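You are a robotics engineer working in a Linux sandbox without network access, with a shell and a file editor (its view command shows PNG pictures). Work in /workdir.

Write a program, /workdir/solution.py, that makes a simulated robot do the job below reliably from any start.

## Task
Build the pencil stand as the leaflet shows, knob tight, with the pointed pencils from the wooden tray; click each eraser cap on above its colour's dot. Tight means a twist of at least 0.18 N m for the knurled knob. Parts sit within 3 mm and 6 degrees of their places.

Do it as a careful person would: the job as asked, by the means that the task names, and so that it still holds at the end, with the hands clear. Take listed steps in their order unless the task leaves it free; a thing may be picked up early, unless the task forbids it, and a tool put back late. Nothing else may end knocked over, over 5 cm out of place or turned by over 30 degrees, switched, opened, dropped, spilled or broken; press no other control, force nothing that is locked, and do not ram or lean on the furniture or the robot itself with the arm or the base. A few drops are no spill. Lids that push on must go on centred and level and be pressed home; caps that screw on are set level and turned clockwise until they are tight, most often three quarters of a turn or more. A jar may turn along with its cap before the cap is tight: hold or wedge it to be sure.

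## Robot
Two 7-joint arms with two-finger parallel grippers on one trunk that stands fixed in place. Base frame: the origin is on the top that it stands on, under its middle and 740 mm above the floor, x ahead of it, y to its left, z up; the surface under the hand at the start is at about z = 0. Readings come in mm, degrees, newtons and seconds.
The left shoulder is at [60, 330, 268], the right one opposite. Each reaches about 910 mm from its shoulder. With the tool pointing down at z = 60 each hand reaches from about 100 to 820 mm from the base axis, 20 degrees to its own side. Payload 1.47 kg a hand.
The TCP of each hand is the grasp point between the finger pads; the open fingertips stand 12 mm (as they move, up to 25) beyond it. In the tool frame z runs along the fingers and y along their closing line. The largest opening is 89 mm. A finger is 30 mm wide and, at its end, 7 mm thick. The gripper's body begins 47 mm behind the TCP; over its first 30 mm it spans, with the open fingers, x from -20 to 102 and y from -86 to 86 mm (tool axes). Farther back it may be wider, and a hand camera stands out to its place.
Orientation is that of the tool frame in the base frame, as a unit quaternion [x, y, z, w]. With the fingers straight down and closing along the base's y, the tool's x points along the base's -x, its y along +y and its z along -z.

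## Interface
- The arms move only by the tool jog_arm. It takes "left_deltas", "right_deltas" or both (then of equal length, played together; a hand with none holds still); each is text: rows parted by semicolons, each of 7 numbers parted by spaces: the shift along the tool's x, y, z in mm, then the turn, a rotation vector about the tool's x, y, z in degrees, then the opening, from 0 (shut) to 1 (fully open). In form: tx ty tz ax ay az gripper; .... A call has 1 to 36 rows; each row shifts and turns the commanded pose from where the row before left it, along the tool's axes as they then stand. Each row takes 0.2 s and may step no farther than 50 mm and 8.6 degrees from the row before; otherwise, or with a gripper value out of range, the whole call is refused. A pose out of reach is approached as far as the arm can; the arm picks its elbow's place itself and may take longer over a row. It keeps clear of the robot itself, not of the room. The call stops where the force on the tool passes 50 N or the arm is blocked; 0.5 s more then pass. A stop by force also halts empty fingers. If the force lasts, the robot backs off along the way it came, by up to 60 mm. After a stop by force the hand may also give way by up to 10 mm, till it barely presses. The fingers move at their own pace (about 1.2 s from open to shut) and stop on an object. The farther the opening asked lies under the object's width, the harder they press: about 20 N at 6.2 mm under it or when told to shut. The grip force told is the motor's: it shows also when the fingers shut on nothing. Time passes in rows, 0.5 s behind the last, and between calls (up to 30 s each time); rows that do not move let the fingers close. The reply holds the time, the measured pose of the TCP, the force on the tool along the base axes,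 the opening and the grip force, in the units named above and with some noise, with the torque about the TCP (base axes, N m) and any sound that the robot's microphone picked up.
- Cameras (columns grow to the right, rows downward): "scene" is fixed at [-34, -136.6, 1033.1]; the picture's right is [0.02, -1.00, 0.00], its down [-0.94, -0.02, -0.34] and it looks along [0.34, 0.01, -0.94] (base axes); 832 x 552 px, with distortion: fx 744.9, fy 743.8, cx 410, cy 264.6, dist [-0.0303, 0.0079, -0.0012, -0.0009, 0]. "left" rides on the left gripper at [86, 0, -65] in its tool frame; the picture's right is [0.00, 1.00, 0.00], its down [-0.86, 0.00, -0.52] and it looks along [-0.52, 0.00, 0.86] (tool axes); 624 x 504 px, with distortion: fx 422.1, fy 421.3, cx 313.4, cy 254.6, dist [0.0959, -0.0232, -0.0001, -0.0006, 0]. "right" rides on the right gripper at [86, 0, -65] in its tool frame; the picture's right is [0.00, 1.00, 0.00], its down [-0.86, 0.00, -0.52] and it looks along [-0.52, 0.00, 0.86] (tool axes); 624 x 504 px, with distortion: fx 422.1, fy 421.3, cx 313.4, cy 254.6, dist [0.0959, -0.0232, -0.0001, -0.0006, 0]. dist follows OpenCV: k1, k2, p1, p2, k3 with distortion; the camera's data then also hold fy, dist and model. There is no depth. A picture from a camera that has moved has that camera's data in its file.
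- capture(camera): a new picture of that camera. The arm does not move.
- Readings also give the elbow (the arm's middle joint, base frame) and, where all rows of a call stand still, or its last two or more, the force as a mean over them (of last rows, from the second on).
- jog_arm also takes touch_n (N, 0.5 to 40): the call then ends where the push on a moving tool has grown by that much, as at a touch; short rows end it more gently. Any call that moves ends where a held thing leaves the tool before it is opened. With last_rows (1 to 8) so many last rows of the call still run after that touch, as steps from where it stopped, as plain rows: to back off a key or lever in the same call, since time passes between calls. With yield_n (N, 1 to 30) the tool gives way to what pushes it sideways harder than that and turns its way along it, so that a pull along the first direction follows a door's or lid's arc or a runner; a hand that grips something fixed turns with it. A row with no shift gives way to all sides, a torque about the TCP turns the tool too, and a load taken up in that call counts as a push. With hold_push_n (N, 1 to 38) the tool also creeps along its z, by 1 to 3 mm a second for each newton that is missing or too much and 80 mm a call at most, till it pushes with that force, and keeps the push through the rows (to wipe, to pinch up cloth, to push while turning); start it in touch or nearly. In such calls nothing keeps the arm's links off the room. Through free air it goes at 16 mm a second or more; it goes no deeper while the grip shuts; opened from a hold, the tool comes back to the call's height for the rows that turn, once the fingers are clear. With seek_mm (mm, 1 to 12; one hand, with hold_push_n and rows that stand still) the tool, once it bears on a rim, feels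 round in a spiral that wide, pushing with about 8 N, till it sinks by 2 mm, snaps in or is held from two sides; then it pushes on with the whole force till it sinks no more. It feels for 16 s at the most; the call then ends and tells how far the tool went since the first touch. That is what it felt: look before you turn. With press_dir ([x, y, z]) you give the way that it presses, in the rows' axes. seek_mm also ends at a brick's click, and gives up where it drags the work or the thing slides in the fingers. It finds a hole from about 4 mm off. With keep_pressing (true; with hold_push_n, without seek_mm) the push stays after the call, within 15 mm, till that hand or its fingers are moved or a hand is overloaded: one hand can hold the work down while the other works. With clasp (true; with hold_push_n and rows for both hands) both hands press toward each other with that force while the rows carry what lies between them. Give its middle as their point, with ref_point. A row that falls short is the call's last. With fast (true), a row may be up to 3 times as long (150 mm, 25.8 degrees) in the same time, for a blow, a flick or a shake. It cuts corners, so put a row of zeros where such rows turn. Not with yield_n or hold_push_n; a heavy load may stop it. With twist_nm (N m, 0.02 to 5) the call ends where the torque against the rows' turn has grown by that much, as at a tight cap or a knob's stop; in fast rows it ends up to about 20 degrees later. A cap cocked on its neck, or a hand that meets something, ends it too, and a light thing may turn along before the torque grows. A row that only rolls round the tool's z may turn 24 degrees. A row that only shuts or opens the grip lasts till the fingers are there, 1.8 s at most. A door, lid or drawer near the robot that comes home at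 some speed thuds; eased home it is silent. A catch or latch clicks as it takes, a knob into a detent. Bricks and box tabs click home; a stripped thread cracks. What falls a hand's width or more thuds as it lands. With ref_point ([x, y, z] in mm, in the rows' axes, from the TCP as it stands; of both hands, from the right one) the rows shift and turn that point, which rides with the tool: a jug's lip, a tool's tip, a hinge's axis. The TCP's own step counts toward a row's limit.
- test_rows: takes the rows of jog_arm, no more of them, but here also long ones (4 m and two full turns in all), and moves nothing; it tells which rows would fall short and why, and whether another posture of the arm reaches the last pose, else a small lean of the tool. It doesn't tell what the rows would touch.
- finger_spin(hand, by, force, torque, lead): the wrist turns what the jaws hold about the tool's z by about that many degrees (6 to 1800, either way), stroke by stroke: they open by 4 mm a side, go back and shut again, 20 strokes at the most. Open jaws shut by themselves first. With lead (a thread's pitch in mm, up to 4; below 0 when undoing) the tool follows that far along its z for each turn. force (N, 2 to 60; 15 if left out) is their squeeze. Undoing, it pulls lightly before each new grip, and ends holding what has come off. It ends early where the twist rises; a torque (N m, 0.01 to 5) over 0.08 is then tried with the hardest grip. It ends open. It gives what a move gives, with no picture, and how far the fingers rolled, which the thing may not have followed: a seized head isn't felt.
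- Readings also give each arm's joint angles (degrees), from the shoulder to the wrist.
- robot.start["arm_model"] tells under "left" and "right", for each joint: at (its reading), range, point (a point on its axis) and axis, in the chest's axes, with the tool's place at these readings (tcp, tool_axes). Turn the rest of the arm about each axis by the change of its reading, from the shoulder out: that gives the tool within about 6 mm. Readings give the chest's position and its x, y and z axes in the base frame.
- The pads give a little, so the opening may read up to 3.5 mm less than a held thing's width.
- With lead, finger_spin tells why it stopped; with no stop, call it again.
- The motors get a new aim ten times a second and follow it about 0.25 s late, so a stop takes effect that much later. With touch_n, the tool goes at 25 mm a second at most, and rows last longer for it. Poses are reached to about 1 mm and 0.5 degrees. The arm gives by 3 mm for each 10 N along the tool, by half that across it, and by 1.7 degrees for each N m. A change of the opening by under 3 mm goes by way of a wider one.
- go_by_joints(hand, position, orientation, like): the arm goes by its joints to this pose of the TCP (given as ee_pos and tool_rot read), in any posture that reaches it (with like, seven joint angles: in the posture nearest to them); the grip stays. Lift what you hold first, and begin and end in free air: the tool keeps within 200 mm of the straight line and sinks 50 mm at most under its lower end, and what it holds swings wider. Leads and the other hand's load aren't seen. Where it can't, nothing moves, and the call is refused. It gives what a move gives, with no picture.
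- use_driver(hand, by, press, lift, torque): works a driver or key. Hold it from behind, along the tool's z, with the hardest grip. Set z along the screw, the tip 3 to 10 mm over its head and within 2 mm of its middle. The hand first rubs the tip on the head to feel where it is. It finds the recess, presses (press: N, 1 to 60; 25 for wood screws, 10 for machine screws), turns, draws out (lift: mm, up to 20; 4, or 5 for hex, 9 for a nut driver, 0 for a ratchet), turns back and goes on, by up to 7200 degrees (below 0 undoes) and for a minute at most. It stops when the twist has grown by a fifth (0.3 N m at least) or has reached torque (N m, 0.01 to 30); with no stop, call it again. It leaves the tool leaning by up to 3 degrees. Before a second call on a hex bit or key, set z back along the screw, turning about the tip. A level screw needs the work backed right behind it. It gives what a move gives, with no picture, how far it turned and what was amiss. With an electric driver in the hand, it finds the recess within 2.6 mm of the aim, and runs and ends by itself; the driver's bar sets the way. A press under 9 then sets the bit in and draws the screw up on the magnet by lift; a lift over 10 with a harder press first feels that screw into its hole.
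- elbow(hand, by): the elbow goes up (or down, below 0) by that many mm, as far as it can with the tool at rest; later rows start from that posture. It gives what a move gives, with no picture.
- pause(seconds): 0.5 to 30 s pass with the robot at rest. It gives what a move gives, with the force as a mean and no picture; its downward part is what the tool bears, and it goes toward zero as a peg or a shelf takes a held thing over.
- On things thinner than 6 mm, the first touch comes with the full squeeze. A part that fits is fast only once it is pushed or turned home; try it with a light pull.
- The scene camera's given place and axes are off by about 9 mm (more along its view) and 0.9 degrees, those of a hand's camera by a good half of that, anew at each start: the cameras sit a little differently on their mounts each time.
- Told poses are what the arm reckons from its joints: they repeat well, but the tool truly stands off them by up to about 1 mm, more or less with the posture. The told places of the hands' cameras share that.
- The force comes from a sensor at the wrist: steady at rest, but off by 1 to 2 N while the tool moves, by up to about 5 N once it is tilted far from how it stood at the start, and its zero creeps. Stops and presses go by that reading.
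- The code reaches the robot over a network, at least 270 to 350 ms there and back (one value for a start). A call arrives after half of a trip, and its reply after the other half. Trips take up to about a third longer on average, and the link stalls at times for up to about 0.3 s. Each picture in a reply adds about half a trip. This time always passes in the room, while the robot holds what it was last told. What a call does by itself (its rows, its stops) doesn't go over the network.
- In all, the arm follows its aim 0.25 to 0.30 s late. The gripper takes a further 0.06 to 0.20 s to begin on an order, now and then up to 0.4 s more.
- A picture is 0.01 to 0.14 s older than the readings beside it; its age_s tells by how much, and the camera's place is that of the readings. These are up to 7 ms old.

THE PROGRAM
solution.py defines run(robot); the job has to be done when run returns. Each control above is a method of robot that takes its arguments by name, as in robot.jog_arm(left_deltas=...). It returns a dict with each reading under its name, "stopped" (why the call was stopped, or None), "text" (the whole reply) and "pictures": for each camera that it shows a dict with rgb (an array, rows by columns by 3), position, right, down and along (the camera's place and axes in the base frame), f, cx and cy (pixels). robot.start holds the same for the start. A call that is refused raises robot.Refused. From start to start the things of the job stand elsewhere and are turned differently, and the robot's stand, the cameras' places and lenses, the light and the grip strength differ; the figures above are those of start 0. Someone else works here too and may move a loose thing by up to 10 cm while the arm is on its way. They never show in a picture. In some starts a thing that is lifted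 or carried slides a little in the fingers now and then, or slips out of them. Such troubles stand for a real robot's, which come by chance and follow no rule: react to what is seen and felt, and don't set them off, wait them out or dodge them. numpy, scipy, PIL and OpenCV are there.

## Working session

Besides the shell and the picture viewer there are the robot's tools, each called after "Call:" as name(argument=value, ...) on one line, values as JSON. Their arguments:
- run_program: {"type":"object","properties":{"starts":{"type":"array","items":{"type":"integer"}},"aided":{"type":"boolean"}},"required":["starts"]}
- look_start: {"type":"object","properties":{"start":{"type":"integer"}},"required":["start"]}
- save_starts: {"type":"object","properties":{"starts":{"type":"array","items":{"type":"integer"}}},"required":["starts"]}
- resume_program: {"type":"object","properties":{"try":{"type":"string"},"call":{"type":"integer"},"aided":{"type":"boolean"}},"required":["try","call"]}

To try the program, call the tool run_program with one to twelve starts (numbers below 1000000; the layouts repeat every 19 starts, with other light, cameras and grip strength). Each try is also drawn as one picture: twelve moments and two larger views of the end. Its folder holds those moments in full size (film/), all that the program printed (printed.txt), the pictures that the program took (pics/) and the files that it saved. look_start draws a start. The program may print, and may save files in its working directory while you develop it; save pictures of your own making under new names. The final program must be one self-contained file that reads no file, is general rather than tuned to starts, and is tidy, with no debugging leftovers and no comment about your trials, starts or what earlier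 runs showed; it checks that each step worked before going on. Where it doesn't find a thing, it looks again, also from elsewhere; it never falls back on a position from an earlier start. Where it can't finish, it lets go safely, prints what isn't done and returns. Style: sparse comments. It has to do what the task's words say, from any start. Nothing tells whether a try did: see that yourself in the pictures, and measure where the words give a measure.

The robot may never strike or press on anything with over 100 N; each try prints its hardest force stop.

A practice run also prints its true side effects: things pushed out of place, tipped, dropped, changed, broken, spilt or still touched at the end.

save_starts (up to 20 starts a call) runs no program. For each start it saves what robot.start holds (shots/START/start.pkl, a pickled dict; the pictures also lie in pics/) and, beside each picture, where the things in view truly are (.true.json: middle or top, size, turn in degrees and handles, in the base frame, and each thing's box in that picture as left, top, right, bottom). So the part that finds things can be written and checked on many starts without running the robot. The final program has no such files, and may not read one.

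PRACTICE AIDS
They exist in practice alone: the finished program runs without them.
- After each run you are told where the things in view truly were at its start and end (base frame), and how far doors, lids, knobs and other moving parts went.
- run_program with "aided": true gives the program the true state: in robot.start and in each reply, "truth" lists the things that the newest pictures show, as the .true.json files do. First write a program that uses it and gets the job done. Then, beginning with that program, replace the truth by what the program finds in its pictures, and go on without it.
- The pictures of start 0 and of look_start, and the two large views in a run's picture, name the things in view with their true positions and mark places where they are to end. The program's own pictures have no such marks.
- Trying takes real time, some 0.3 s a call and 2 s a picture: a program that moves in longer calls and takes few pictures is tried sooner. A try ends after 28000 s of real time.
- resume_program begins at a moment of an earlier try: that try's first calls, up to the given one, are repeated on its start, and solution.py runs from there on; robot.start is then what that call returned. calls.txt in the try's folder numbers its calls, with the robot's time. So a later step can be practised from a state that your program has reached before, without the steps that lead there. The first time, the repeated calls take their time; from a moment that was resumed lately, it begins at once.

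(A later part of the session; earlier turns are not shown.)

```bash
cd /workdir && cp final_v1.py solution.py && md5sum solution.py && cat src/h_grip.py
```

```text
53f7cbcc84923b0ea63e503fe974e75c  solution.py


# ---------------------------------------------------------------- taking parts

HOVER = 58.0
ANY_LEAN = 0, -20, 20, -35, 35, -50, 50


def grasps(kind, pose, floor, leans, endwise):
    """Tool poses for gripping the part, how wide it is there, and a cost for each pose."""
    low, high = kind.band
    point, rim = pose(UP * (low + high) / 2), 4
    if pose.tilt < 20:
        width, depth = kind.width, (high - low) / 2
        turn, lean, aside, shy = grid(np.arange(0, 360, 180 if kind is SIGN else 15), leans, (0, -7, 7), (0, 0.45))
        heading, cost = pose.yaw + turn, np.abs(lean - leans[0]) / 2
        if kind in CAPS:
            cost += np.abs(wrap(turn - 90, 180)) / 15
    elif kind is PENCIL and point[2] < 20:
        turn, lean, aside, shy, along = grid((0, 180), (0, -12, 12, -23, 23), 0, 0, (0, -42, 42))
        point, width, depth = kind.middle(pose) + np.outer(along, pose.axes[:, 2]), kind.width, 2.5
        heading, cost = bearing(pose.axes[:, 2]) + turn, np.abs(lean) / 2 + np.abs(along) / 10
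    else:
        width, way = 2 * kind.radius, unit(at_height(pose.axes[:, 2], 0))
        if endwise:
            ends = (pose(kind.shape.vertices) - kind.middle(pose)) @ way
            point, width = kind.middle(pose) + way * (ends.min() + ends.max()) / 2, np.ptp(ends)
        depth, rim = min(point[2] - floor - 1.5, 7), 1
        turn, lean, aside, shy = grid((0, 180), (-35, -25, -12, 0, 12, 25, 35, 45, 55), (0, -4, 4, -9, 9, -13, 13), 0)
        heading, cost = bearing(way) + turn + 90 * endwise, 15.0 * (np.abs(aside) > 9)
    sin, cos, depth = np.abs(np.sin(np.radians(lean))), np.cos(np.radians(lean)), depth * (1 - shy)
    inward = np.clip(0.45 * depth / (sin + 1e-6), 4.5, 15) + aside
    beyond = (depth - inward * sin) / cos
    local = np.c_[(inward - 15) * np.where(lean < 0, -1, 1), 0 * lean, fingertip(width) - beyond]
    tools = Pose(point, tool_axes(heading, lean)) * Pose(-local)
    good = (inward > rim) & (beyond > 0.5)
    return tools[good], width, (cost + np.abs(aside) + 25 * shy)[good]


class Seat:
    """A place on the stand, with the turns that a part may have there; it enters from that far above.

    If square, the tool's axis must be the part's.
    """

    def __init__(self, cell, place, spins, entry, skip=(), costs=0.0, square=False):
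        self.cell, self.place, self.spins, self.square = cell, place, np.array(spins, float), square
        self.costs, self.rise = costs + 0 * self.spins, entry + 26
        self.skip, self.floor = ["unseen", "base", "discs", *skip], None

    def poses(self, hand):
        return self.cell.base_for(hand) * Pose.upright(np.tile(self.place, (len(self.spins), 1)), self.spins), self.costs


class Clearing:
    """Free places on the table where a part may rest with these axes, turned any way."""

    square, rise, skip, floor = False, HOVER, ["unseen"], 0.0

    def __init__(self, cell, kind, axes):
        rest = kind.rest(axes)
        x, y, yaw = grid(np.arange(170, 500, 25), cell.base.p[1] + np.arange(-200, 330, 25), np.arange(0, 360, 30))
        poses = Pose.upright(np.c_[x, y, 0 * x], yaw) * rest
        points = poses.p[:, None] + poses.axes[:, None, :, 2] * np.linspace(0, kind.height, 9)[:, None]
        skip = ["unseen", kind.name, kind.name + " hub"]
        free = cell.room.distance(points @ np.diag((1, 1, 0, 0))[:3], skip, floor=0) - kind.radius
        costs = np.maximum(70 - free, 0) / 2 + np.hypot(x - 330, y) / 25
        best = [k for k in np.argsort(costs)[:96] if free[k] > 3]
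        self.goals, self.costs = poses[best], costs[best]

    def poses(self, hand):
        inward = unit(at_height(hand.chain.shoulder, 0) - self.goals.p)
        return self.goals, self.costs - 8 * (self.goals.axes[:, :, 2] * inward).sum(1)


class Notch:
    """The place in the tray from which the last pencil was taken."""

    square, rise, skip, floor = False, HOVER, ["unseen", "pencils", "tray"], 0.0

    def __init__(self, cell):
        self.pencil = cell.notch

    def poses(self, hand):
        if not self.pencil:
            return None, np.zeros(0)
        both = Pose([(0, 0, 0), PENCIL.height * UP], turned([(0, 0, 0), (180, 0, 0)]))
        return self.pencil * both, vec(0, 3)


class Plan:
    """How a hand takes a part, and the seat and the pose in which it is to end."""

    def __init__(self, cost, hand, tool, width, opening, seat, goal):
        self.cost, self.hand, self.tool, self.width, self.opening = cost, hand, tool, width, opening
        self.seat, self.goal = seat, goal


class Picker(Cell):
    """Finds, takes and puts down parts."""

    def rate(self, hand, tools, rise, **options):
        """A cost for the hand's standing at each pose and that far above it; infinite where it can't."""
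        _, first, same = np.unique(np.round(np.c_[tools.p, 50 * tools.axes.reshape(-1, 9)]), axis=0,
                                   return_index=True, return_inverse=True)
        q, ease, clear = hand.postures(tools[first], **options)
        good = (ease > 0) & (clear > 0)
        if good.any():
            above, reached = hand.chain.solve(tools[first][good].raised(rise), q[good])
            ease[good] = np.where(reached, np.minimum(ease[good], hand.chain.ease(above)), -99)
        cost = np.maximum(20 - ease, 0) / 2 + 2 * np.maximum(6 - clear, 0) ** 1.5 + np.maximum(15 - clear, 0) / 3
        cost += np.abs(q[:, 6]) / 60 + np.abs(q[:, 4]) / 15 + hand.dislike(tools[first])
        return np.where((ease > 0) & (clear > 0), cost, np.inf)[same.ravel()]

    def choose(self, kind, pose, seat, hands, endwise=False):
        floor = max((z for z in self.levels(pose.p) if z < kind.middle(pose)[2]), default=0.0)
        tools, width, costs = grasps(kind, pose, floor, kind.leans if isinstance(seat, Seat) else ANY_LEAN, endwise)
        if not len(costs) or (kind is PENCIL and kind.middle(pose)[2] < 20 and isinstance(seat, Seat)):
            return None
        if seat.square:
            grips = pose.inverse() * tools
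            costs[(grips.tilt < 179) | (np.hypot(*grips.p[:, :2].T) > 0.5)] = np.inf
        best, skip = None, [kind.name, kind.name + " hub", "unseen", "pencils"]
        costs += 10 * np.maximum(2 - self.room.distance(carried(hand_spheres(width), tools.p, tools.axes), skip, floor), 0)
        for hand in hands:
            rates = [self.rate(hand, tools, HOVER, gap=width + spare, skip=skip, floor=floor) + extra
                     for spare, extra in ((15, 0), (6, 6))]
            picks = costs + np.min(rates, 0)
            order = [k for k in np.argsort(picks)[:60] if np.isfinite(picks[k])]
            goals, extra = seat.poses(hand)
            if not order or not len(extra):
                continue
            i, j = grid(order, range(len(extra))).astype(int)
            ends = goals[j] * (pose.inverse() * tools[i])
            options = dict(skip=[*seat.skip, kind.name, kind.name + " hub"], floor=seat.floor)
            total = picks[i] + extra[j] + self.rate(hand, ends, seat.rise, gap=width + 8, **options) + 4 * hand.parked
            k = total.argmin()
            if total[k] < (best.cost if best else np.inf):
                opening = width + (15 if rates[0][i[k]] <= rates[1][i[k]] else 6)
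                best = Plan(total[k], hand, tools[i[k]], width, opening, seat, goals[j[k]])
        return best

    def plan(self, kind, pose, seat, hands):
        """A way to the seat, else to a place from which the part may be taken better."""
        plan = self.choose(kind, pose, seat, hands) or self.choose(kind, pose, seat, self.hands)
        if kind is PENCIL:
            plan = plan or self.choose(kind, pose, Notch(self), self.hands)
        else:
            for axes, endwise in ((np.eye(3), False), (pose.axes, False), (pose.axes, True)):
                plan = plan or self.choose(kind, pose, Clearing(self, kind, axes), self.hands, endwise)
        note("plan", plan and (plan.hand.side, type(plan.seat).__name__, round(plan.cost, 1)))
        return plan

    def sight(self, views, kind, near):
        """The part's pose if the pictures show it near the expected one, standing or fallen."""
        middle, fallen = kind.middle(near), near.tilt > 20
        if kind is PENCIL:
            return next((pose for pose in self.pointed_pencils(views[-1]) if np.linalg.norm(kind.middle(pose) - middle) < 14), None)
        score, pose = self.recognise(views, kind, middle, 14, fallen)
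        if score < 0.75 or fallen:
            other = self.recognise(views, kind, middle, 14, not fallen)
            score, pose = other if other[0] > score + 0.12 * (len(views) < 2) else (score, pose)
        note("sight", kind.name, len(views), score, pose and (pose.p, pose.tilt))
        return pose if score > 0.42 else None

    def refine(self, views, kind, pose):
        spin = 8 if kind.period or pose.tilt > 20 else 0
        rise = 0 if kind is PENCIL and pose.p[2] < 20 else 0.4 * len(views) ** 2
        pose, support = fit(views, kind.shape, pose, (3, 3, rise, 0, 0, spin), reaches=(6, 3, 2))
        note("refined", kind.name, kind.middle(pose), pose.yaw, pose.tilt, support); truth("", kind, pose)
        return pose if support > 0.3 else None

    def inspect(self, kind, pose, plan):
        """Looks at the part closely, from another side than that of the planned grip; if need be, from a second one."""
        middle, tools = kind.middle(pose), [plan.tool] if plan else []
        hand = plan.hand if plan else self.nearest(middle)
        distance, period = (260, 180) if kind is PENCIL else (170 + 1.5 * kind.radius, 360)
        self.use(hand).set_fingers(FULL_GAP)
        for pitch in (14, 20) if kind is PENCIL else (42, 28):
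            self.views.append(self.look_at(hand, middle, distance, pitch, unlike=tools, period=period))
            seen = self.sight(self.views[-1:], kind, pose)
            if seen:
                self.traces[kind] = kind.middle(seen)
                return self.refine(self.views[-1:], kind, seen) or seen
            if not self.views[-1].at(self.views[-1].mask(kind.tone), kind.shape.cover(self.views[-1], pose, 0)).any():
                break
            tools.append(self.views[-1].tool)
        return None

    def approach(self, kind, seat):
        """Brings a hand over the part, looking at it from two sides; gives the plan and the part's pose."""
        for _ in range(8):
            pose = self.locate(kind)
            seen = self.inspect(kind, pose, self.choose(kind, pose, seat, self.hands))
            if seen:
                self.put(kind, seen)
                plan = self.plan(kind, seen, seat, [self.views[-1].hand])
                if not plan:
                    self.spot_board([self.look_at(self.views[-1].hand, seen.p, 380, 14)])
                    raise Trouble(f"no hand can take the {kind.name}")
                self.use(plan.hand).set_fingers(plan.opening)
                plan.hand.go(plan.tool.raised(HOVER))
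                self.views.append(plan.hand.look())
                again = kind.falls and self.sight(self.views[-2:], kind, seen)
                if again and abs(again.tilt - seen.tilt) > 20:
                    self.put(kind, again)
                    continue
                exact = self.refine(self.views[-2:], kind, seen)
                if exact and np.linalg.norm(exact.p - seen.p) < 5:
                    self.put(kind, exact)
                    plan.tool = exact * seen.inverse() * plan.tool
                    return plan, exact
            self.lose(kind, kind.middle(pose))
            self.stale[kind] -= 1
        raise Trouble(f"the {kind.name} wasn't found again")

    def grip(self, plan, kind, pose):
        """Goes down from above the part and closes on it; tells whether the hand holds it."""
        hand = plan.hand
        clear = max(kind.height if pose.tilt < 20 else 0, 12) + 4
        flat = kind is PENCIL and pose.p[2] < 20
        arrived = hand.slide(plan.tool.raised(clear)) and hand.slide(plan.tool.raised(-4 * flat), step=3, touch_n=5 - 2 * flat)
        if arrived or (flat and np.linalg.norm(hand.now.p - plan.tool.p) < 3):
            hand.set_fingers(0)
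            note("gripped", hand.gap, plan.width, hand.now.p - plan.tool.p)
            if -min(4, plan.width / 2) < hand.gap - plan.width < 2:
                hand.holding, hand.grip_gap, hand.lay = kind, hand.gap, pose.axes
                hand.held = Pose((hand.now.inverse() * pose).p * (1, 0, 1), (plan.tool.inverse() * pose).axes)
                self.remove(kind)
                if kind is PENCIL:
                    self.taken.append((kind.middle(pose), len(self.views)))
                    if not flat and abs(pose.axes[:, 2] @ self.tray.axes[:, 1]) < 0.02:
                        self.notch = pose
                return True
            hand.set_fingers(plan.opening)
        hand.setbacks.append(plan.tool)
        hand.slide(plan.tool.raised(HOVER))
        return False

    def steady(self, view):
        """Whether the picture shows the held part where it was in the fingers."""
        hand, kind = view.hand, view.hand.holding
        if kind is PENCIL:
            truth("held", kind, hand.part(), hand)
            return True
        part, vertices = hand.part(), kind.shape.vertices
        pose, support = fit([view], kind.shape, part, (3, 1, 3, 1, 4, 1 if kind.period else 0),
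                            reaches=(10, 5, 2.5, 2), frame=hand.now.axes)
        shifts = np.linalg.norm(view.project(pose(vertices)) - view.project(part(vertices)), axis=1)
        shift = np.mean(shifts / [view.scale(p) for p in part(vertices)])
        note("in hand", (hand.now.inverse() * pose).p - hand.held.p, "shift", shift, "support", support, hand.gap)
        truth("held", kind, hand.part(), hand)
        return shift < 2 and support > 0.3

    def take(self, kind, seat):
        """Takes the part in a grip that suits the seat, and gives the plan for that."""
        for _ in range(7):
            try:
                plan, pose = self.approach(kind, seat)
            except Blocked:
                continue
            if self.grip(plan, kind, pose):
                plan.hand.slide(plan.tool.raised(HOVER))
                if self.steady(plan.hand.look()) and plan.seat is seat:
                    return plan
                self.put_down(plan.hand, None if plan.seat is seat else plan.goal)
        raise Trouble(f"the {kind.name} couldn't be gripped")

    def free_place(self, hand):
        """A pose in which the hand can set down what it holds."""
        for place in [Notch(self)] * (hand.holding is PENCIL) + [Clearing(self, hand.holding, hand.lay)]:
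            goals, costs = place.poses(hand)
            if len(costs):
                costs = costs + self.rate(hand, goals * hand.held.inverse(), HOVER, gap=hand.gap + 8, skip=place.skip, floor=-2)
            if np.isfinite(costs).any():
                return goals[costs.argmin()]
        raise Trouble(f"there is no room to put the {hand.holding.name} down")

    def put_down(self, hand, goal=None):
        """Sets the held part down, at a free place unless one is given."""
        kind = hand.holding
        for _ in range(4):
            goal = goal or self.free_place(hand)
            tool = goal * hand.held.inverse()
            note("PUT DOWN", kind.middle(goal), goal.tilt)
            try:
                hand.go(tool.raised(HOVER))
            except Blocked:
                goal = None
                continue
            hand.slide(tool.raised(-1 if kind is PENCIL else -3), step=3, touch_n=3)
            self.release(hand, HOVER)
            self.stale[kind] = len(self.views)
            self.put(kind, goal)
            return
        raise Trouble(f"there is no way to put the {kind.name} down")

    def release(self, hand, rise):
        hand.holding = None
        hand.set_fingers(hand.gap + 8)
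        hand.slide(hand.aim.raised(rise))
```

```bash
cd /workdir && cat src/a_head.py src/c_hand.py
```

```text
"""Builds the pencil stand. Lengths are in mm and angles in degrees, in the base frame."""
from contextlib import suppress
from functools import lru_cache

import cv2
import numpy as np
from scipy.optimize import least_squares
from scipy.sparse.csgraph import dijkstra
from scipy.spatial.transform import Rotation

UP = np.array([0.0, 0.0, 1.0])
FULL_GAP = 88.8
CAMERA_PLACE, CAMERA_PITCH = np.array([86.0, 0.0, -65.0]), 31.2
CAMERA_AXES = Rotation.from_euler("zy", [90, -CAMERA_PITCH], degrees=True).as_matrix()


class Trouble(Exception):
    """A step can't go on as planned."""


class Blocked(Trouble):
    """The arm doesn't get to a pose."""


class Dropped(Trouble):
    """The held part has left the fingers."""


def vec(*values):
    return np.array(values, float)


def unit(v):
    return v / (np.linalg.norm(v, axis=-1, keepdims=True) + 1e-12)


def wrap(angle, period=360.0):
    return (angle + period / 2) % period - period / 2


def towards(angle):
    a = np.radians(angle)
    return np.stack([np.cos(a), np.sin(a), 0 * a], -1)


def bearing(v):
    return np.degrees(np.arctan2(v[..., 1], v[..., 0]))


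def grid(*ranges):
    return np.array(np.meshgrid(*ranges), float).reshape(len(ranges), -1)


def at_height(p, z):
    return vec(p[0], p[1], z)


def turned(rotvec):
    return Rotation.from_rotvec(rotvec, degrees=True).as_matrix()


def rotvec_of(matrix):
    return Rotation.from_matrix(matrix).as_rotvec(degrees=True)


def tool_axes(heading, lean=0.0):
    """The camera stands towards the heading; the fingers lean that way from straight down."""
    heading, lean = np.broadcast_arrays(np.asarray(heading, float), np.radians(lean))
    ahead, sin, cos = towards(heading), np.sin(lean)[..., None], np.cos(lean)[..., None]
    x, z = ahead * cos + UP * sin, ahead * sin - UP * cos
    return np.stack([x, np.cross(z, x), z], -1)


class Pose:
    """A place with its axes as columns, or an array of such."""

    def __init__(self, p, axes=np.eye(3)):
        self.p, self.axes = np.array(p, float), axes

    @classmethod
    def upright(cls, p, yaw=0.0):
        return cls(p, turned(np.multiply.outer(yaw, UP)))

    @property
    def yaw(self):
        return bearing(self.axes[..., 0])

    @property
    def tilt(self):
        return np.degrees(np.arccos(np.clip(self.axes[..., 2, 2], -1, 1)))

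    def __call__(self, points):
        return self.p + points @ self.axes.T

    def __mul__(self, inner):
        return Pose(self.p + (self.axes @ inner.p[..., None])[..., 0], self.axes @ inner.axes)

    def __getitem__(self, k):
        return Pose(np.broadcast_to(self.p, self.axes.shape[:-1])[k], self.axes[k])

    def inverse(self):
        back = np.swapaxes(self.axes, -1, -2)
        return Pose(-(back @ self.p[..., None])[..., 0], back)

    def raised(self, by):
        return Pose(self.p + by * UP, self.axes)

    def nudged(self, delta):
        return Pose(self.p + delta[:3], turned(delta[3:]) @ self.axes)


# ---------------------------------------------------------------- moving

class Hand:
    """One arm with its gripper and camera. aim is the commanded pose, now the measured one."""

    def __init__(self, robot, side, room):
        self.robot, self.side, self.room = robot, side, room
        self.chain = Chain(robot.start, side)
        self.other = self.parking = self.base = None
        self.holding = self.held = self.grip_gap = self.lay = None
        self.parked = self.snapped = False
        self.opening = FULL_GAP
        self.mount, self.setbacks, self.trail, self.random = np.zeros(7), [], [], np.random.default_rng(0)
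        self.read(robot.start)
        self.aim = self.now

    def read(self, reply):
        self.now = Pose(reply[self.side + "_ee_pos"], Rotation.from_quat(reply[self.side + "_tool_rot"]).as_matrix())
        self.q = np.array(reply[self.side + "_joint angles"], float)
        self.gap = reply[self.side + "_finger_gap"]
        self.stopped = reply.get("stopped") or ""
        self.snapped |= "snap" in reply.get("text", "")
        if self.holding and (self.gap < self.grip_gap - min(4, self.grip_gap / 2) or "left the tool" in self.stopped):
            self.aim = self.now
            raise Dropped(f"the {self.holding.name} slipped out")
        return reply

    def load(self):
        if self.holding is None:
            return None
        spheres = self.holding.spheres()
        return np.c_[self.held(spheres[:, :3]), spheres[:, 3]]

    def clearance(self, q, other_q, skip=(), gap=None, load=None, floor=None):
        """The least distance to the room, and to the robot beyond a margin."""
        links, tool = self.chain.bodies(q, self.gap if gap is None else gap, load)
        other = np.concatenate([*self.other.chain.bodies(other_q, FULL_GAP), self.other.chain.column()], 1)
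        other = other[:, other[0, :, 3] > 15]
        return np.minimum.reduce([
            self.room.distance(tool, [*skip, self.side], floor),
            self.room.distance(links[:, 2:], [self.side]) - 10,
            sphere_gap(tool, links[:, :5]) - 4,
            sphere_gap(np.concatenate([tool, links[:, 7:]], 1), self.chain.column()) - 4,
            sphere_gap(np.concatenate([tool, links], 1), other) - 58])

    def postures(self, poses, **options):
        """Postures for the poses, with their ease and their clearance; the other arm gives way if it is empty."""
        q, reached = self.chain.solve(poses)
        ease, clear = np.where(reached, self.chain.ease(q), -99), np.full(len(q), -99.0)
        if (ease > -5).any():
            clear[ease > -5] = self.clearance(q[ease > -5], self.other.q if self.other.holding else self.other.parking, **options)
        return q, ease, clear

    def dislike(self, poses):
        """A cost for each pose that is near to those at which the hand has failed."""
        cost = np.zeros(poses.axes.shape[:-2])
        for setback in self.setbacks:
            alike = (poses.axes * setback.axes).sum((-1, -2)) > 2.75
            cost += (np.linalg.norm(poses.p - setback.p, axis=-1) < 75) * (12 + 60 * alike)
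        return cost

    def detours(self, ends):
        """Postures above the two ends, those passed lately, and others scattered between them."""
        poses = self.chain.pose(np.repeat(ends, 60, 0))
        rises = self.random.uniform(15, 280, (120, 1))
        shifts = rises * (UP + self.random.normal(0, 0.4, (120, 3)) * (np.arange(120) % 3 > 0)[:, None])
        above, reached = self.chain.solve(Pose(poses.p + shifts, poses.axes), np.repeat(ends, 60, 0))
        known = np.vstack([above[reached], self.parking, *self.trail[-16:]])
        mixed = np.vstack([ends, known])[self.random.integers(len(known) + 2, size=(2, 240))]
        share, scatter = self.random.random((2, 240, 1))
        between = mixed[0] * share + mixed[1] * (1 - share) + scatter * self.random.normal(0, (25, 25, 0, 25, 20, 30, 40), (240, 7))
        q = np.vstack([known, between])
        return q[self.chain.ease(q) > -5]

    def route(self, goal, berth):
        """Postures to pass on a way to the goal that keeps that far from things, except near its ends."""
        def margins(q):
            away = np.linalg.norm(self.chain.pose(q).p[:, None] - places, axis=2) + np.abs(q[:, None] - ends).max(2)
            return self.clearance(q, self.other.q, load=load) - np.minimum((away / 4 + spare).min(1) - 3, berth)

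        @lru_cache(None)
        def passable(a, b):
            way = np.linspace(nodes[a], nodes[b], 3 + int(np.abs(nodes[b] - nodes[a]).max() / 2))
            return margins(way[1::5]).min() >= 0 and margins(way).min() >= 0

        nodes = ends = np.array([self.q, goal])
        load = self.load()
        places, spare = self.chain.pose(ends).p, self.clearance(ends, self.other.q, load=load)
        if passable(0, 1):
            return [goal]
        nodes = self.detours(ends)
        nodes = np.vstack([ends, nodes[margins(nodes) > 0]])
        lengths = np.linalg.norm((nodes[:, None] - nodes) * vec(1.5, 1.5, 1, 1, 0.7, 0.7, 0.4), axis=2) + 20
        doubt = np.zeros(len(nodes))
        for failures in range(250):
            # As ways fail, short hops are preferred more and more.
            costs = lengths ** (1 + min(failures / 40, 1.5)) * (1 + doubt)
            before, way = dijkstra(costs, indices=1, return_predecessors=True)[1], [0]
            while way[-1] > 1 or len(way) == 1:
                way.append(before[way[-1]])
            if way[-1] < 0:
                break
            blocked = next(([a, b] for a, b in zip(way, way[1:]) if not passable(a, b)), None)
            if not blocked:
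                for middle in way[1:-1]:
                    k = way.index(middle)
                    if passable(way[k - 1], way[k + 1]):
                        way.remove(middle)
                return list(nodes[way[1:]])
            lengths[blocked, blocked[::-1]] = np.inf
            doubt[blocked] += 0.1
        return None

    def go(self, pose, q=None):
        """Moves by the joints on a clear way; if it is stopped, it tries a wider one."""
        if q is None:
            (q,), (ease,), _ = self.postures(pose)
            if ease < -4:
                raise Blocked(f"the {self.side} arm can't reach {np.round(pose.p)}")
        self.parked = False
        for berths in ((18, 10, 4, -4), (55, 35)):
            stops = next(filter(None, (self.route(q, berth) for berth in berths)), None)
            if stops and all(self.swing(stop, pose if stop is stops[-1] else None) for stop in stops):
                return
        self.setbacks.append(pose)
        raise Blocked(f"the {self.side} arm finds no way to {np.round(pose.p)}")

    def swing(self, q, pose=None):
        count = int(np.ceil(max(abs(q[0] - self.q[0]) / 60, np.abs(q - self.q)[1:6].max() / 80, 0.01)))
        *stages, last = np.linspace(self.q, q, count + 1)[1:]
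        return all(self.reach(like) for like in stages) and self.reach(last, pose)

    def reach(self, like, pose=None):
        pose = pose or self.chain.pose(like)[0]
        try:
            self.read(self.robot.go_by_joints(hand=self.side, position=pose.p.tolist(), like=like.tolist(),
                                              orientation=Rotation.from_matrix(pose.axes).as_quat().tolist()))
            arrived = not self.stopped and np.linalg.norm(self.now.p - pose.p) < 8
        except self.robot.Refused:
            way = self.chain.pose(np.linspace(self.q, like, 2 + int(np.abs(like - self.q).max() / 15)))
            arrived = all(self.slide(stop) for stop in [*way[1:-1], pose])
        self.aim = pose if arrived else self.now
        self.trail.append(self.q)
        return arrived

    def jog(self, rows, **options):
        text = "; ".join(" ".join(f"{v:.4f}" for v in [*row, self.opening / FULL_GAP]) for row in rows)
        return self.read(self.robot.jog_arm(**{self.side + "_deltas": text}, **options))

    def slide(self, pose, step=25.0, **options):
        """Moves straight; tells whether it got there without a stop."""
        shift, turn = pose.p - self.aim.p, rotvec_of(self.aim.axes.T @ pose.axes)
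        count = int(np.ceil(max(np.linalg.norm(shift) / step, np.linalg.norm(turn) / 8, 1)))
        for first in range(0, count, 36):
            rows = []
            for _ in range(min(36, count - first)):
                rows.append([*(self.aim.axes.T @ shift / count), *(turn / count)])
                self.aim = Pose(self.aim.p + shift / count, self.aim.axes @ turned(turn / count))
            if self.jog(rows, **options)["stopped"] or np.linalg.norm(self.now.p - self.aim.p) > 8:
                self.aim = self.now
                return False
        return True

    def circle(self, radius):
        """Swings out by the radius and spirals back in."""
        spiral = np.r_[0, radius / 2, np.linspace(radius, 0.5, 34), 0][:, None] * towards(np.arange(37) * 40)
        shifts = np.diff(spiral, axis=0) @ self.aim.axes
        if self.jog(np.c_[shifts, 0 * shifts])["stopped"]:
            self.aim = self.now

    def press(self, force, seconds=1.2):
        """Pushes straight down with that force."""
        self.jog([np.zeros(6)] * round(seconds * 5), hold_push_n=force, press_dir=(-self.aim.axes[2]).tolist())
        self.aim = self.now

    def part(self):
        return self.now * self.held

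    def set_fingers(self, opening):
        if abs(opening - self.opening) > 0.5:
            self.opening = float(np.clip(opening, 0, FULL_GAP))
            self.jog([np.zeros(6)] * 2)

    def look(self):
        self.read(self.robot.pause(seconds=0.5))
        return View(self.robot.capture(camera=self.side)["pictures"][self.side], self)


def viewpoints(target, distance, heading, pitch):
    """Tool poses from which the camera looks at the target, pitched that far from straight down."""
    axes = tool_axes(heading, CAMERA_PITCH - np.asarray(pitch, float))
    return Pose(target - (axes @ CAMERA_AXES[:, 2]) * np.asarray(distance, float)[..., None] - axes @ CAMERA_PLACE, axes)
```

```bash
cd /workdir && d=$(ls -d */028*106* 2>/dev/null || ls -d 028*106* 2>/dev/null); echo $d; cat st.sh; cat ends.py
```

```text
runs/028_start106
#!/bin/bash
# st.sh run step [all] : one step's log
awk -v s="$2" '/^STEP/{p=($2==s)} p' /workdir/runs/$1/log.txt | if [ -z "$3" ]; then grep -v "^[0-9].*-> .*gap [0-9.]* *$" | sed -E 's/^([0-9]+ [0-9]+s [a-z_\/]+ [lr]) .*-> /\1 -> /'; else cat; fi | grep -v "CHECKP\|view [0-9]" | sed -E 's/ +/ /g; s/\[ /[/g; s/array//g' | cut -c1-${W:-170}
import cv2,glob,numpy as np,sys,os,json
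ims=[]
for d in sorted(glob.glob('/workdir/runs/'+sys.argv[1]),key=lambda d:int(d.split('start')[-1])):
    ps=sorted(glob.glob(d+'/pics/*.png'),key=lambda f:int(os.path.basename(f).split('_')[0]))
    a=cv2.imread(ps[-1]); a=cv2.resize((255*(a/255.)**0.8).astype(np.uint8),(468,378),interpolation=cv2.INTER_AREA)
    cv2.putText(a,d.split('_')[-1],(3,16),0,0.6,(0,255,255),2); ims.append(a)
while len(ims)%4: ims.append(ims[0]*0)
cv2.imwrite('/workdir/tmp/a.png',np.vstack([np.hstack(ims[k:k+4]) for k in range(0,len(ims),4)]))
```

```bash
cd /workdir && cat src/b_arm.py src/g_cell.py
```

```text
# ---------------------------------------------------------------- kinematics

class Chain:
    """Forward and inverse kinematics of one arm, on batches of postures."""

    def __init__(self, start, side):
        model = start["arm_model"][side]
        chest, axes = np.array(start["chest position"]), np.array(start["chest axes"])
        self.zero = np.array(model["at"], float)
        self.low, self.high = np.array(model["range"], float).T
        self.points = chest + np.array(model["point"]) @ axes
        self.axes = unit(np.array(model["axis"]) @ axes)
        self.tcp = chest + np.array(model["tcp"]) @ axes
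        self.tool = Rotation.from_matrix((np.array(model["tool_axes"]) @ axes).T).as_matrix()
        self.shoulder = self.points[0]
        self.sense = np.sign(self.axes[0, 2])
        self.skew = np.cross(np.eye(3), self.axes[:, None])

    def forward(self, q):
        """Joint points, joint axes, the TCP and the tool's axes."""
        delta = np.radians(np.atleast_2d(q) - self.zero)[..., None, None]
        rot, shift = np.tile(np.eye(3), (len(delta), 1, 1)), np.zeros((len(delta), 3))
        points, axes = [], []
        for i, k in enumerate(self.skew):
            points.append(rot @ self.points[i] + shift)
            axes.append(rot @ self.axes[i])
            rot = rot @ (np.eye(3) + np.sin(delta[:, i]) * k + (1 - np.cos(delta[:, i])) * (k @ k))
            shift = points[-1] - rot @ self.points[i]
        return np.stack(points, 1), np.stack(axes, 1), rot @ self.tcp + shift, rot @ self.tool

    def seed(self, p, axes):
        wrist = p - 247 * axes[..., 2] - self.shoulder
        azimuth = bearing(wrist)
        heading = bearing(axes[..., 1]) + 90
        q = np.tile(vec(0, -10, 0, 115, 0, 70, 0), (len(p), 1))
        q[:, 0] = self.sense * azimuth
        q[:, 6] = self.sense * wrap(azimuth - heading)
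        return q

    def pose(self, q):
        return Pose(*self.forward(q)[2:])

    def solve(self, poses, seed=None):
        """Elbow-up postures for the poses, and which of them reach."""
        p, axes = poses.p.reshape(-1, 3), poses.axes.reshape(-1, 3, 3)
        count = max(len(p), len(axes))
        p, axes = np.broadcast_to(p, (count, 3)), np.broadcast_to(axes, (count, 3, 3))
        q = self.seed(p, axes) if seed is None else np.array(np.broadcast_to(seed, (count, 7)))
        free = [0, 1, 3, 4, 5, 6]
        for _ in range(30):
            points, joint_axes, tcp, tool = self.forward(q)
            error = np.hstack([(p - tcp) / 300, np.radians(rotvec_of(axes @ tool.transpose(0, 2, 1)))])
            jac = np.concatenate([np.cross(joint_axes, tcp[:, None] - points) / 300, joint_axes], 2)[:, free]
            step = np.linalg.solve(jac @ jac.transpose(0, 2, 1) + 2e-3 * np.eye(6), jac @ error[..., None])[..., 0]
            step = np.degrees(step)
            q[:, free] += step / np.maximum(1, np.abs(step).max(1, keepdims=True) / 20)
            if seed is None:
                q[:, 6] = wrap(q[:, 6])
            if np.abs(step).max() < 0.02:
                break
        return q, np.abs(error).max(1) < 0.004

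    def ease(self, q):
        """How far a posture is from joint limits and singular ones; below 0 it won't do."""
        limits = np.minimum(q - self.low, self.high - q) - vec(8, 8, 8, 3, 8, 8, 6)
        return np.minimum.reduce([limits.min(1), q[:, 3] - 36, q[:, 5] - 10])

    def column(self):
        return np.array([[(*self.shoulder[:2], z, 62) for z in (30, 90, 150, 210)]])

    def bodies(self, q, gap, load=None):
        """Spheres round the links and round the hand with its load, as x, y, z, radius."""
        points, _, tcp, tool = self.forward(q)
        shoulder, elbow, wrist = points[:, 1], points[:, 3], points[:, 5]
        top = tcp - 247 * tool[..., 2]
        links = [shoulder + (elbow - shoulder) * t for t in (0.0, 0.35, 0.7, 1.0)]
        links += [elbow + (wrist - elbow) * t for t in (0.2, 0.4, 0.6, 0.8, 1.0)]
        links += [top, top + 45 * tool[..., 2]]
        radii = vec(70, 68, 66, 66, 62, 70, 76, 76, 72, 52, 48)
        links = np.dstack([np.stack(links, 1), np.tile(radii, (len(tcp), 1))])
        local = hand_spheres(gap) if load is None else np.vstack([hand_spheres(gap), load])
        return links, carried(local, tcp, tool)


def carried(spheres, places, axes):
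    return np.dstack([places[:, None] + spheres[:, :3] @ axes.transpose(0, 2, 1), np.tile(spheres[:, 3], (len(places), 1))])


def fingertip(gap):
    """How far the fingertips stand beyond the TCP."""
    return np.interp(gap, [0, 18, 31, 44, 67, 89], [24.3, 24.8, 24.3, 23, 19, 12])


def hand_spheres(gap):
    end, half = fingertip(gap), gap / 2
    spheres = [(0, 0, -160, 46), (86, 0, -68, 24), (66, 0, -90, 13), (48, 0, -104, 13)]
    for side in (-1, 1):
        spheres += [(3, side * 17, -122, 40), (4, side * 22, -90, 34)]
        spheres += [(x, side * y, -60, 14) for x in (-7, 17) for y in (12, 38)]
        spheres += [(0, side * (half + 24), end - 70, 20), (0, side * (half + 12), end - 46, 13)]
        spheres += [(x, side * (half + y), end - 1, 1) for x in (-14, 14) for y in (1, 6)]
        spheres += [(x, side * (half + 3.5), end - 3.5, 3.5) for x in (-11.5, -4, 4, 11.5)]
        spheres += [(x, side * (half + 5), end - 11, 5) for x in (-10, 0, 10)]
        spheres += [(x, side * (half + 7), end - z, 7) for x in (-8, 8) for z in (20, 32)]
    return np.array(spheres, float)


class Room:
    """What the arms keep clear of: the table, upright cylinders and boxes."""

    def __init__(self):
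        self.cylinders = {}
        self.boxes = {}

    def put(self, name, p, radius, top):
        self.cylinders[name] = vec(p[0], p[1], radius, top)

    def put_box(self, name, pose, half):
        self.boxes[name] = pose, half

    def drop(self, name):
        self.cylinders.pop(name, None)
        self.boxes.pop(name, None)

    def distance(self, spheres, skip=(), floor=None):
        """With floor, the fingers may come right down to the things that are no higher than that."""
        centres, radii = spheres[..., :3], spheres[..., 3]
        gaps = centres[..., 2] if floor is None else np.where(radii > 8, centres[..., 2] - floor, 1e3)
        lowest = -1 if floor is None else floor + 0.5
        for name, (x, y, radius, top) in self.cylinders.items():
            if name not in skip and top > lowest:
                side, above = np.hypot(centres[..., 0] - x, centres[..., 1] - y) - radius, centres[..., 2] - top
                gaps = np.minimum(gaps, outside(np.stack([side, above], -1)))
        for name, (pose, half) in self.boxes.items():
            if name not in skip and pose.p[2] + np.abs(pose.axes[2]) @ half > lowest:
                gaps = np.minimum(gaps, outside(np.abs((centres - pose.p) @ pose.axes) - half))
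        return (gaps - radii).min(-1)


def outside(excess):
    """The signed distance from a body whose faces are exceeded by that much."""
    return np.linalg.norm(np.maximum(excess, 0), axis=-1) + np.minimum(excess.max(-1), 0)


def sphere_gap(a, b):
    return np.min([(np.linalg.norm(a[..., :3] - ball[..., None, :3], axis=-1) - a[..., 3]).min(-1) - ball[..., 3]
                   for ball in np.moveaxis(b, -2, 0)], 0)


# ---------------------------------------------------------------- the work cell

class Cell:
    """Both hands, the room and what the cameras have shown of it."""

    def __init__(self, robot):
        self.robot, self.room = robot, Room()
        self.left, self.right = Hand(robot, "left", self.room), Hand(robot, "right", self.room)
        self.left.other, self.right.other = self.right, self.left
        self.hands = [self.left, self.right]
        self.room.put("mast", (5, 0), 75, 140)
        self.room.put("pole", (-30, 0), 45, 1100)
        self.room.put_box("scene camera", Pose(robot.start["pictures"]["scene"]["position"]), vec(20, 20, 20))
        self.room.put_box("unseen", Pose((400, 0, 0)), vec(600, 2000, 125))
        self.room.put_box("leaflet", Pose((900, 0, 0)), vec(330, 2000, 270))
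        for hand in self.hands:
            self.room.put(hand.side, hand.chain.shoulder, 62, 330)
            hand.parking = self.parking_for(hand)
        self.spots = grid(np.arange(0, 771, 35), np.arange(-805, 850, 35), 13).T
        self.seen = np.zeros(len(self.spots))
        self.views, self.visited = [], set()
        self.base = self.bearings = self.board = self.tray = self.notch = None
        self.places, self.traces, self.stale, self.refuted, self.taken = {}, {}, {}, [], []

    def parking_for(self, hand):
        """A posture with the arm swung outward as far as the room allows."""
        best = -np.inf, None
        for azimuth, radius in grid((100, 80, 60, 40), (400, 480, 330)).T:
            outward = np.sign(hand.chain.shoulder[1]) * np.linspace(30, azimuth, 20)
            q, _ = hand.chain.solve(Pose(at_height(hand.chain.shoulder, 400) + radius * towards(outward), tool_axes(outward)))
            clear = self.room.distance(np.concatenate(hand.chain.bodies(q, FULL_GAP), 1), [hand.side, "leaflet"]).min()
            best = max(best, (min(clear, 40) + azimuth / 3, q[-1]), key=lambda entry: entry[0])
        return best[1]

    def use(self, hand):
        """Gets the other hand out of the way, unless it holds a part."""
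        if not hand.other.holding:
            self.park(hand.other)
        return hand

    def nearest(self, p):
        return min(self.hands, key=lambda hand: abs(np.linalg.norm((hand.chain.shoulder - p)[:2]) - 250))

    def base_for(self, hand):
        return hand.base or self.base

    def park(self, hand):
        if not hand.parked:
            hand.go(hand.chain.pose(hand.parking)[0], hand.parking)
            hand.parked = True

    def covered(self, tools, spots):
        """Which spots each of the tool poses would show."""
        eyes = tools.p + tools.axes @ CAMERA_PLACE
        local = (spots - eyes[:, None]) @ (tools.axes @ CAMERA_AXES)
        across, down = np.abs(local[..., 0] / local[..., 2]), local[..., 1] / local[..., 2]
        shown = (local[..., 2] > 0) & (np.abs(down) < 0.52) & (across < np.where(down < 0.17, 0.65, 0.3))
        shown &= np.linalg.norm(local, axis=2) < 600
        screens = [(Pose((x, y, 0)), vec(radius + 8, radius + 8, top + 15))
                   for name, (x, y, radius, top) in self.room.cylinders.items() if name in ("left", "right", "mast", "discs")]
        for pose, half in screens + [self.room.boxes["leaflet"]] * (self.base is not None):
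            shown &= ~crosses_box(pose.inverse()(eyes)[:, None], pose.inverse()(spots), np.zeros(3), half)
        return shown

    def survey(self, wanted, times=1, most=8, least=1, until=None):
        """Takes pictures from above till the wanted spots have been seen so many times."""
        azimuth, radius, turn, lean = grid(np.arange(-90, 120, 18), (300, 400, 480), (0, -90, 90, -150, 150), (10, 31, 48))
        options = {}
        for hand in self.hands:
            outward = azimuth * np.sign(hand.chain.shoulder[1])
            tools = Pose(at_height(hand.chain.shoulder, 345) + radius[:, None] * towards(outward), tool_axes(outward + turn, lean))
            q, ease, clear = hand.postures(tools, gap=FULL_GAP)
            options[hand] = tools, q, self.covered(tools, self.spots) & ((ease > 5) & (clear > 22))[:, None]
        for _ in range(most):
            need = wanted * (self.seen < times)
            gains = {hand: (shown @ need.astype(float)) * (1 - np.abs(q - hand.q).max(1) / 900) * (0.6 if hand.parked else 1)
                     for hand, (_, q, shown) in options.items()}
            for hand, k in self.visited:
                gains[hand][k] = 0
            hand = max(self.hands, key=lambda hand: gains[hand].max())
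            k = gains[hand].argmax()
            if gains[hand][k] < least:
                break
            tool, q, shown = (value[k] for value in options[hand])
            self.visited.add((hand, k))
            try:
                self.use(hand).go(tool, q)
            except Blocked:
                continue
            hand.set_fingers(FULL_GAP)
            self.views.append(hand.look())
            self.seen += shown
            if until and until(self.views[-1]):
                return True
        return False

    def viewpoint(self, hand, target, distance, pitch, heading=None, unlike=(), period=360):
        """A reachable, clear pose from which the hand's camera sees the target, near to the wishes."""
        headings, pitches, distances = grid(np.arange(0, 360, 15), pitch + vec(0, -14, 14), distance * vec(1, 1.3))
        tools = viewpoints(target, distances, headings, pitches)
        q, ease, clear = hand.postures(tools, load=hand.load())
        cost = np.abs(q - hand.q).max(1) / 6 if heading is None else np.abs(wrap(headings - heading)) / 2
        cost += np.abs(pitches - pitch) + 100 * (distances / distance - 1) - np.minimum(ease, 15) - np.minimum(clear, 25)
        for tool in unlike:
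            cost += np.maximum(70 - np.abs(wrap(headings - bearing(tool.axes[:, 1]) - 90, period)), 0)
        cost += hand.dislike(tools) * 2
        cost[~self.covered(tools, target[None])[:, 0]] += 150
        cost[(ease < 0) | (clear < 8)] = np.inf
        k = cost.argmin()
        if not np.isfinite(cost[k]):
            raise Blocked(f"the {hand.side} camera can't be aimed at {np.round(target)}")
        return tools[k], q[k]

    def look_at(self, hand, target, distance, pitch, **wishes):
        for _ in range(3):
            with suppress(Blocked):
                self.use(hand).go(*self.viewpoint(hand, target, distance, pitch, **wishes))
                return hand.look()
        raise Blocked(f"the {hand.side} camera doesn't get to see {np.round(target)}")

    def find_stand(self):
        def shows_base(view):
            self.base, self.bearings = find_base(view) or (None, None)
            return self.base

        middle = (np.abs(self.spots[:, 0] - 300) < 160) & (np.abs(self.spots[:, 1]) < 450)
        searches = (middle, 1), (middle, 2), (np.ones(len(middle), bool), 3)
        if not any(self.survey(wanted, times, until=shows_base) for wanted, times in searches):
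            raise Trouble("the base wasn't found")

    def spots_near(self, p, radius):
        return np.linalg.norm((self.spots - p)[:, :2], axis=1) < radius

    def kit_spots(self, beyond=0):
        """Where to look first for the parts, or in a margin beyond that."""
        aside = self.spots[:, 1] - self.base.p[1]
        behind = (self.spots[:, 0] > self.base.p[0] + 290) & (np.abs(aside + 30) < 170)
        tray = (aside < -230) & (np.abs(self.spots[:, 0] - 300) > 190 + beyond)
        near = self.spots[:, 0] < self.base.p[0] + min(400 + beyond, 460)
        return (aside > -440 - beyond) & (aside < 480 + beyond) & near & ~behind & ~tray

    def furnish(self):
        """Puts the leaflet, the stand, the wall behind them and the neighbouring benches into the room."""
        leaflet = find_leaflet(self.views, self.base)
        if leaflet:
            margin = 2 if self.left.base or self.right.base else 12
            slope = leaflet * Pose((0, 0, 0), turned(vec(0, -LEAFLET_SLOPE, 0)))
            half = vec(LEAFLET_HEIGHT / 2, LEAFLET_WIDTH / 2, 90)
            self.room.put_box("leaflet", slope * Pose(half * (1, 0, -1)), half + margin)
            self.room.put_box("unseen", Pose((400, 0, 0)), vec(600, 2000, 42))
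        for side, near in ((1, 560), (-1, 680)):
            y = self.base.p[1] + side * (near + 400)
            self.room.put_box(f"bench {side}", Pose((450, y, 0)), vec(300, 400, 130))
            self.room.put_box(f"easel {side}", Pose((760, y + side * 60, 0)), vec(220, 400, 270))
        self.room.put_box("wall", Pose((self.base.p[0] + 668, 0, 0)), vec(200, 2000, 2000))
        self.room.put("base", self.base.p, 77, BASE_TOP)
        self.room.put("post", self.base.p, 12, STUD_TOP)

    def calibrate(self, hand):
        """Finds how the hand's camera sits on its mount, from the base's dots seen from all round."""
        outward, views, dots = bearing(self.base.p - hand.chain.shoulder), [], []
        for turn, pitch, distance in ((-140, 31, 235), (-70, 3, 250), (0, 50, 240), (70, 24, 300), (140, 38, 235)):
            with suppress(Blocked):
                views.append(self.look_at(hand, self.base.p + 15 * UP, distance, pitch, heading=outward + turn))
        for view in views:
            for colour, angle in self.bearings.items():
                place = self.base(DOT_CIRCLE * towards(angle) + BASE_TOP * UP)
                dots += [(view, angle, view.project(p)) for p in view.blobs(view.mask(colour), BASE_TOP, 110, 300)
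                         if np.linalg.norm(p - place) < 35]
        self.views += views
        if len(dots) < 12:
            return

        def placed(x):
            hand.mount = x[:7].copy()
            return self.base.nudged(vec(x[7], x[8], -self.base.p[2], 0, 0, x[9]))

        def residuals(x):
            base = placed(x)
            misses = [view.project(base(DOT_CIRCLE * towards(angle) + BASE_TOP * UP)) - pixel for view, angle, pixel in dots]
            return np.r_[np.concatenate(misses), x[:7] / MOUNT_SPREAD]

        rough = placed(least_squares(residuals, np.zeros(10), loss="soft_l1").x)
        base, support = fit(views, DOTS, rough, (10, 10, 0, 0, 0, 3), mount=True)
        note("calibrated", hand.side, hand.mount, base.p, base.yaw, support)
        if support > 0.4:
            self.base = hand.base = base

    def explore(self):
        self.find_stand()
        for least in (12, 8):
            self.survey(self.kit_spots(), most=4, least=least)
            self.furnish()
        for hand in sorted(self.hands, key=lambda hand: hand.parked):
            self.calibrate(hand)
        self.furnish()
        self.spot_board(self.views)
        self.find_tray()
        self.traces = {kind: self.places[kind].p for kind in PARTS if self.spot(kind, 0.45)}

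    def spot_board(self, views):
        self.board = find_board(views) or self.board
        if self.board:
            self.room.put_box("board", self.board.raised(5), BOARD_HALF)
            for k in range(6):
                self.room.put(f"peg {k}", self.board(vec(38 * (k - 2.5), 0, 0)), 2.8, 18)

    def spot_tray(self, view):
        """Finds the tray by the row of pencils in it."""
        pencils = [pose for pose, _ in find_pencils(view)] if view.mask("yellow").sum() > 1500 else []
        rows = [[other for other in pencils if other.axes[:, 2] @ pose.axes[:, 2] > 0.99] for pose in pencils]
        row = max(rows, key=len, default=[])
        if len(row) < 3:
            return False
        middle = np.median([PENCIL.middle(pose) for pose in row], 0)
        middle = Pose.upright(at_height(middle, 0), bearing(np.median([pose.axes[:, 2] for pose in row], 0)))
        near = [view for view in self.views if view.shows(middle(block(60, 60, 0, 35))).all()][-3:] or [view]
        score, pose = search(near, TRAY, [middle * Pose((0, y, 0)) for y in np.arange(-96, 97, 16)], 8)[0]
        note("tray", len(row), len(near), score, pose.p, pose.yaw)
        if score > 0.3:
            self.tray = fit(near, TRAY, pose, (3, 3, 0, 0, 0, 2))[0]
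            self.room.put_box("tray", self.tray.raised(TRAY_TOP / 2), TRAY_HALF)
            self.room.put_box("pencils", self.tray.raised(TRAY_TOP), vec(97, 117, 4))
        return score > 0.3

    def find_tray(self):
        beside = self.spots_near(self.base.p + vec(-30, -260, 0), 190)
        if not (any(self.spot_tray(view) for view in self.views[::-1]) or self.survey(beside, np.inf, 5, until=self.spot_tray)
                or self.survey(self.kit_spots(120), 3, 16, until=self.spot_tray)):
            raise Trouble("the tray wasn't found")
        with suppress(Blocked):
            self.views.append(self.look_at(self.nearest(self.tray.p), self.tray.p + TRAY_TOP * UP, 370, 14))
            self.spot_tray(self.views[-1])

    def levels(self, p):
        """The heights on which a small part near p may rest."""
        levels = [0.0]
        if self.board and (np.abs(self.board.inverse()(p)) < BOARD_HALF + 10)[:2].all():
            levels.append(10.0)
        if np.linalg.norm((p - self.base.p)[:2]) < 85:
            levels.append(BASE_TOP)
        return levels

    def put(self, kind, pose):
        self.places[kind] = pose
        if kind.radius > 50:
            self.room.put(kind.name, pose.p, kind.radius, pose.p[2] + 14)
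            self.room.put(kind.name + " hub", pose.p, 17, pose.p[2] + kind.height)
        elif kind is SIGN or pose.tilt > 20:
            self.room.put_box(kind.name, pose * Pose(UP * kind.height / 2), np.ptp(kind.shape.vertices, axis=0) / 2)
        else:
            self.room.put(kind.name, pose.p, kind.radius, pose.p[2] + kind.height)

    def remove(self, kind):
        self.places.pop(kind, None)
        self.room.drop(kind.name)
        self.room.drop(kind.name + " hub")

    def recognise(self, views, kind, p, radius, fallen, doubt=0.0):
        """As match, but none where the other brass part fits better by more than the doubt."""
        score, pose = match(views, kind, p, radius, self.levels(p) if kind.radius < 50 else [0.0], fallen)
        rival = {SPACER: KNOB, KNOB: SPACER}.get(kind)
        if rival and score > 0.3:
            lead = max(match(views, rival, p, radius, self.levels(p), way)[0] for way in {False, fallen}) - score
            if lead > 0:
                return (score - 0.2, pose) if lead < doubt else (0.0, None)
        return score, pose

    def spot(self, kind, least, newest=None):
        """Looks for the part in the pictures that still hold for it."""
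        views, spots = self.views[self.stale.get(kind, 0):], []
        if kind is PENCIL:
            return self.spot_pencil([newest] if newest else views[::-1])
        free = ["unseen", "base", "discs", "board", "bench 1", "bench -1", *[f"peg {k}" for k in range(6)]]
        free += [part.name + end for part in PARTS for end in ("", " hub")]
        for p in [p for view in ([newest] if newest else views) for p in patches(view)[kind]]:
            wrong = sum(part is kind and np.linalg.norm((p - place)[:2]) < 20 for part, place in self.refuted)
            if (wrong < 2 and all(np.linalg.norm(p - known) > 9 for known in spots) and p[0] > -40
                    and abs(p[1] - self.base.p[1]) < 620 and self.room.distance(np.r_[p, 0][None], free) > -4):
                spots.append(p)
        best = 0.0, None
        for fallen in (False, True):
            for p in spots if best[0] < 0.65 else ():
                near = best_views(views, kind, p)
                score, pose = self.recognise(near, kind, p, 10, fallen, 0.12)
                score *= (0.9 if len(near) < 2 else 1) * (0.7 if p[1] - self.base.p[1] > 470 else 1)
                score *= 1.35 if np.linalg.norm((p - self.traces.get(kind, np.inf))[:2]) < 125 else 1
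                best = (score, pose) if score > best[0] else best
        note("spot", kind.name, len(spots), best[0], best[1] and (kind.middle(best[1]), best[1].tilt))
        if best[0] > least:
            self.put(kind, best[1])
        return best[0] > least

    def pointed_pencils(self, view):
        """Those that lie in the tray or on the table."""
        def over_tray(pose):
            return (np.abs(self.tray.inverse()(PENCIL.middle(pose))) < TRAY_HALF)[:2].all()

        return [pose for z in (TRAY_TOP, PENCIL.radius) for pose, pointed in find_pencils(view, z)
                if pointed and over_tray(pose) == (z == TRAY_TOP)]

    def spot_pencil(self, views):
        for view in views:
            for pose in self.pointed_pencils(view) if view.mask("yellow").sum() > 600 else ():
                if all(np.linalg.norm(PENCIL.middle(pose) - p) > 12 or self.views.index(view) >= when for p, when in self.taken):
                    self.put(PENCIL, pose)
                    return True
        return False

    def lose(self, kind, p):
        """Forgets where the part was, and all pictures of it so far."""
        self.remove(kind)
        self.stale[kind] = len(self.views)
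        self.refuted.append((kind, p))
        self.seen[:] = 0
        self.visited.clear()

    def locate(self, kind):
        """The part's pose; if that isn't known it is looked for, first near its last place."""
        if kind not in self.places:
            self.spot(kind, 0.45)
        likely = [p for p in (self.tray.p if kind is PENCIL else None, self.traces.get(kind)) if p is not None]
        searches = [(self.spots_near(p, 170), np.inf, 3, 0.55) for p in likely]
        searches += [(self.kit_spots(), 1, 8, 0.55), (self.kit_spots(120), 2, 12, 0.45), (self.kit_spots(250), 4, 16, 0.42)]
        for wanted, times, most, least in searches:
            if kind not in self.places:
                self.survey(wanted, times, most, until=lambda view: self.spot(kind, least, view)) or self.spot(kind, least - 0.1)
        if kind not in self.places:
            raise Trouble(f"the {kind.name} wasn't found")
        return self.places[kind]
```

```bash
cd /workdir && d=runs/028_start106; ls $d | head -20; wc -l $d/calls.txt; head -c 600 $d/calls.txt; echo; grep -n "touch" $d/calls.txt | wc -l
```

```text
calls.txt
film
film.png
pics
printed.txt
solution.py
950 runs/028_start106/calls.txt
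1 4.6 s go_by_joints
2 6.4 s go_by_joints
3 7.8 s pause
4 8.2 s capture
5 10.2 s go_by_joints
6 11.5 s pause
7 11.9 s capture
8 15.8 s go_by_joints
9 19.0 s go_by_joints
10 21.3 s go_by_joints
11 23.9 s go_by_joints
12 25.2 s pause
13 25.6 s capture
14 28.7 s go_by_joints
15 30.1 s pause
16 30.4 s capture
17 33.2 s go_by_joints
18 34.5 s pause
19 34.9 s capture
20 39.1 s go_by_joints
21 40.5 s pause
22 40.8 s capture
23 42.2 s go_by_joints
24 44.0 s go_by_joints
25 45.4 s pause
26 45.7 s capture
27 49.4 s go_by_joints
28 50.7 s pause
29 51.1 s capture
30 53.8 s go_by_joints
31 55.2 s pause
32 
0
```

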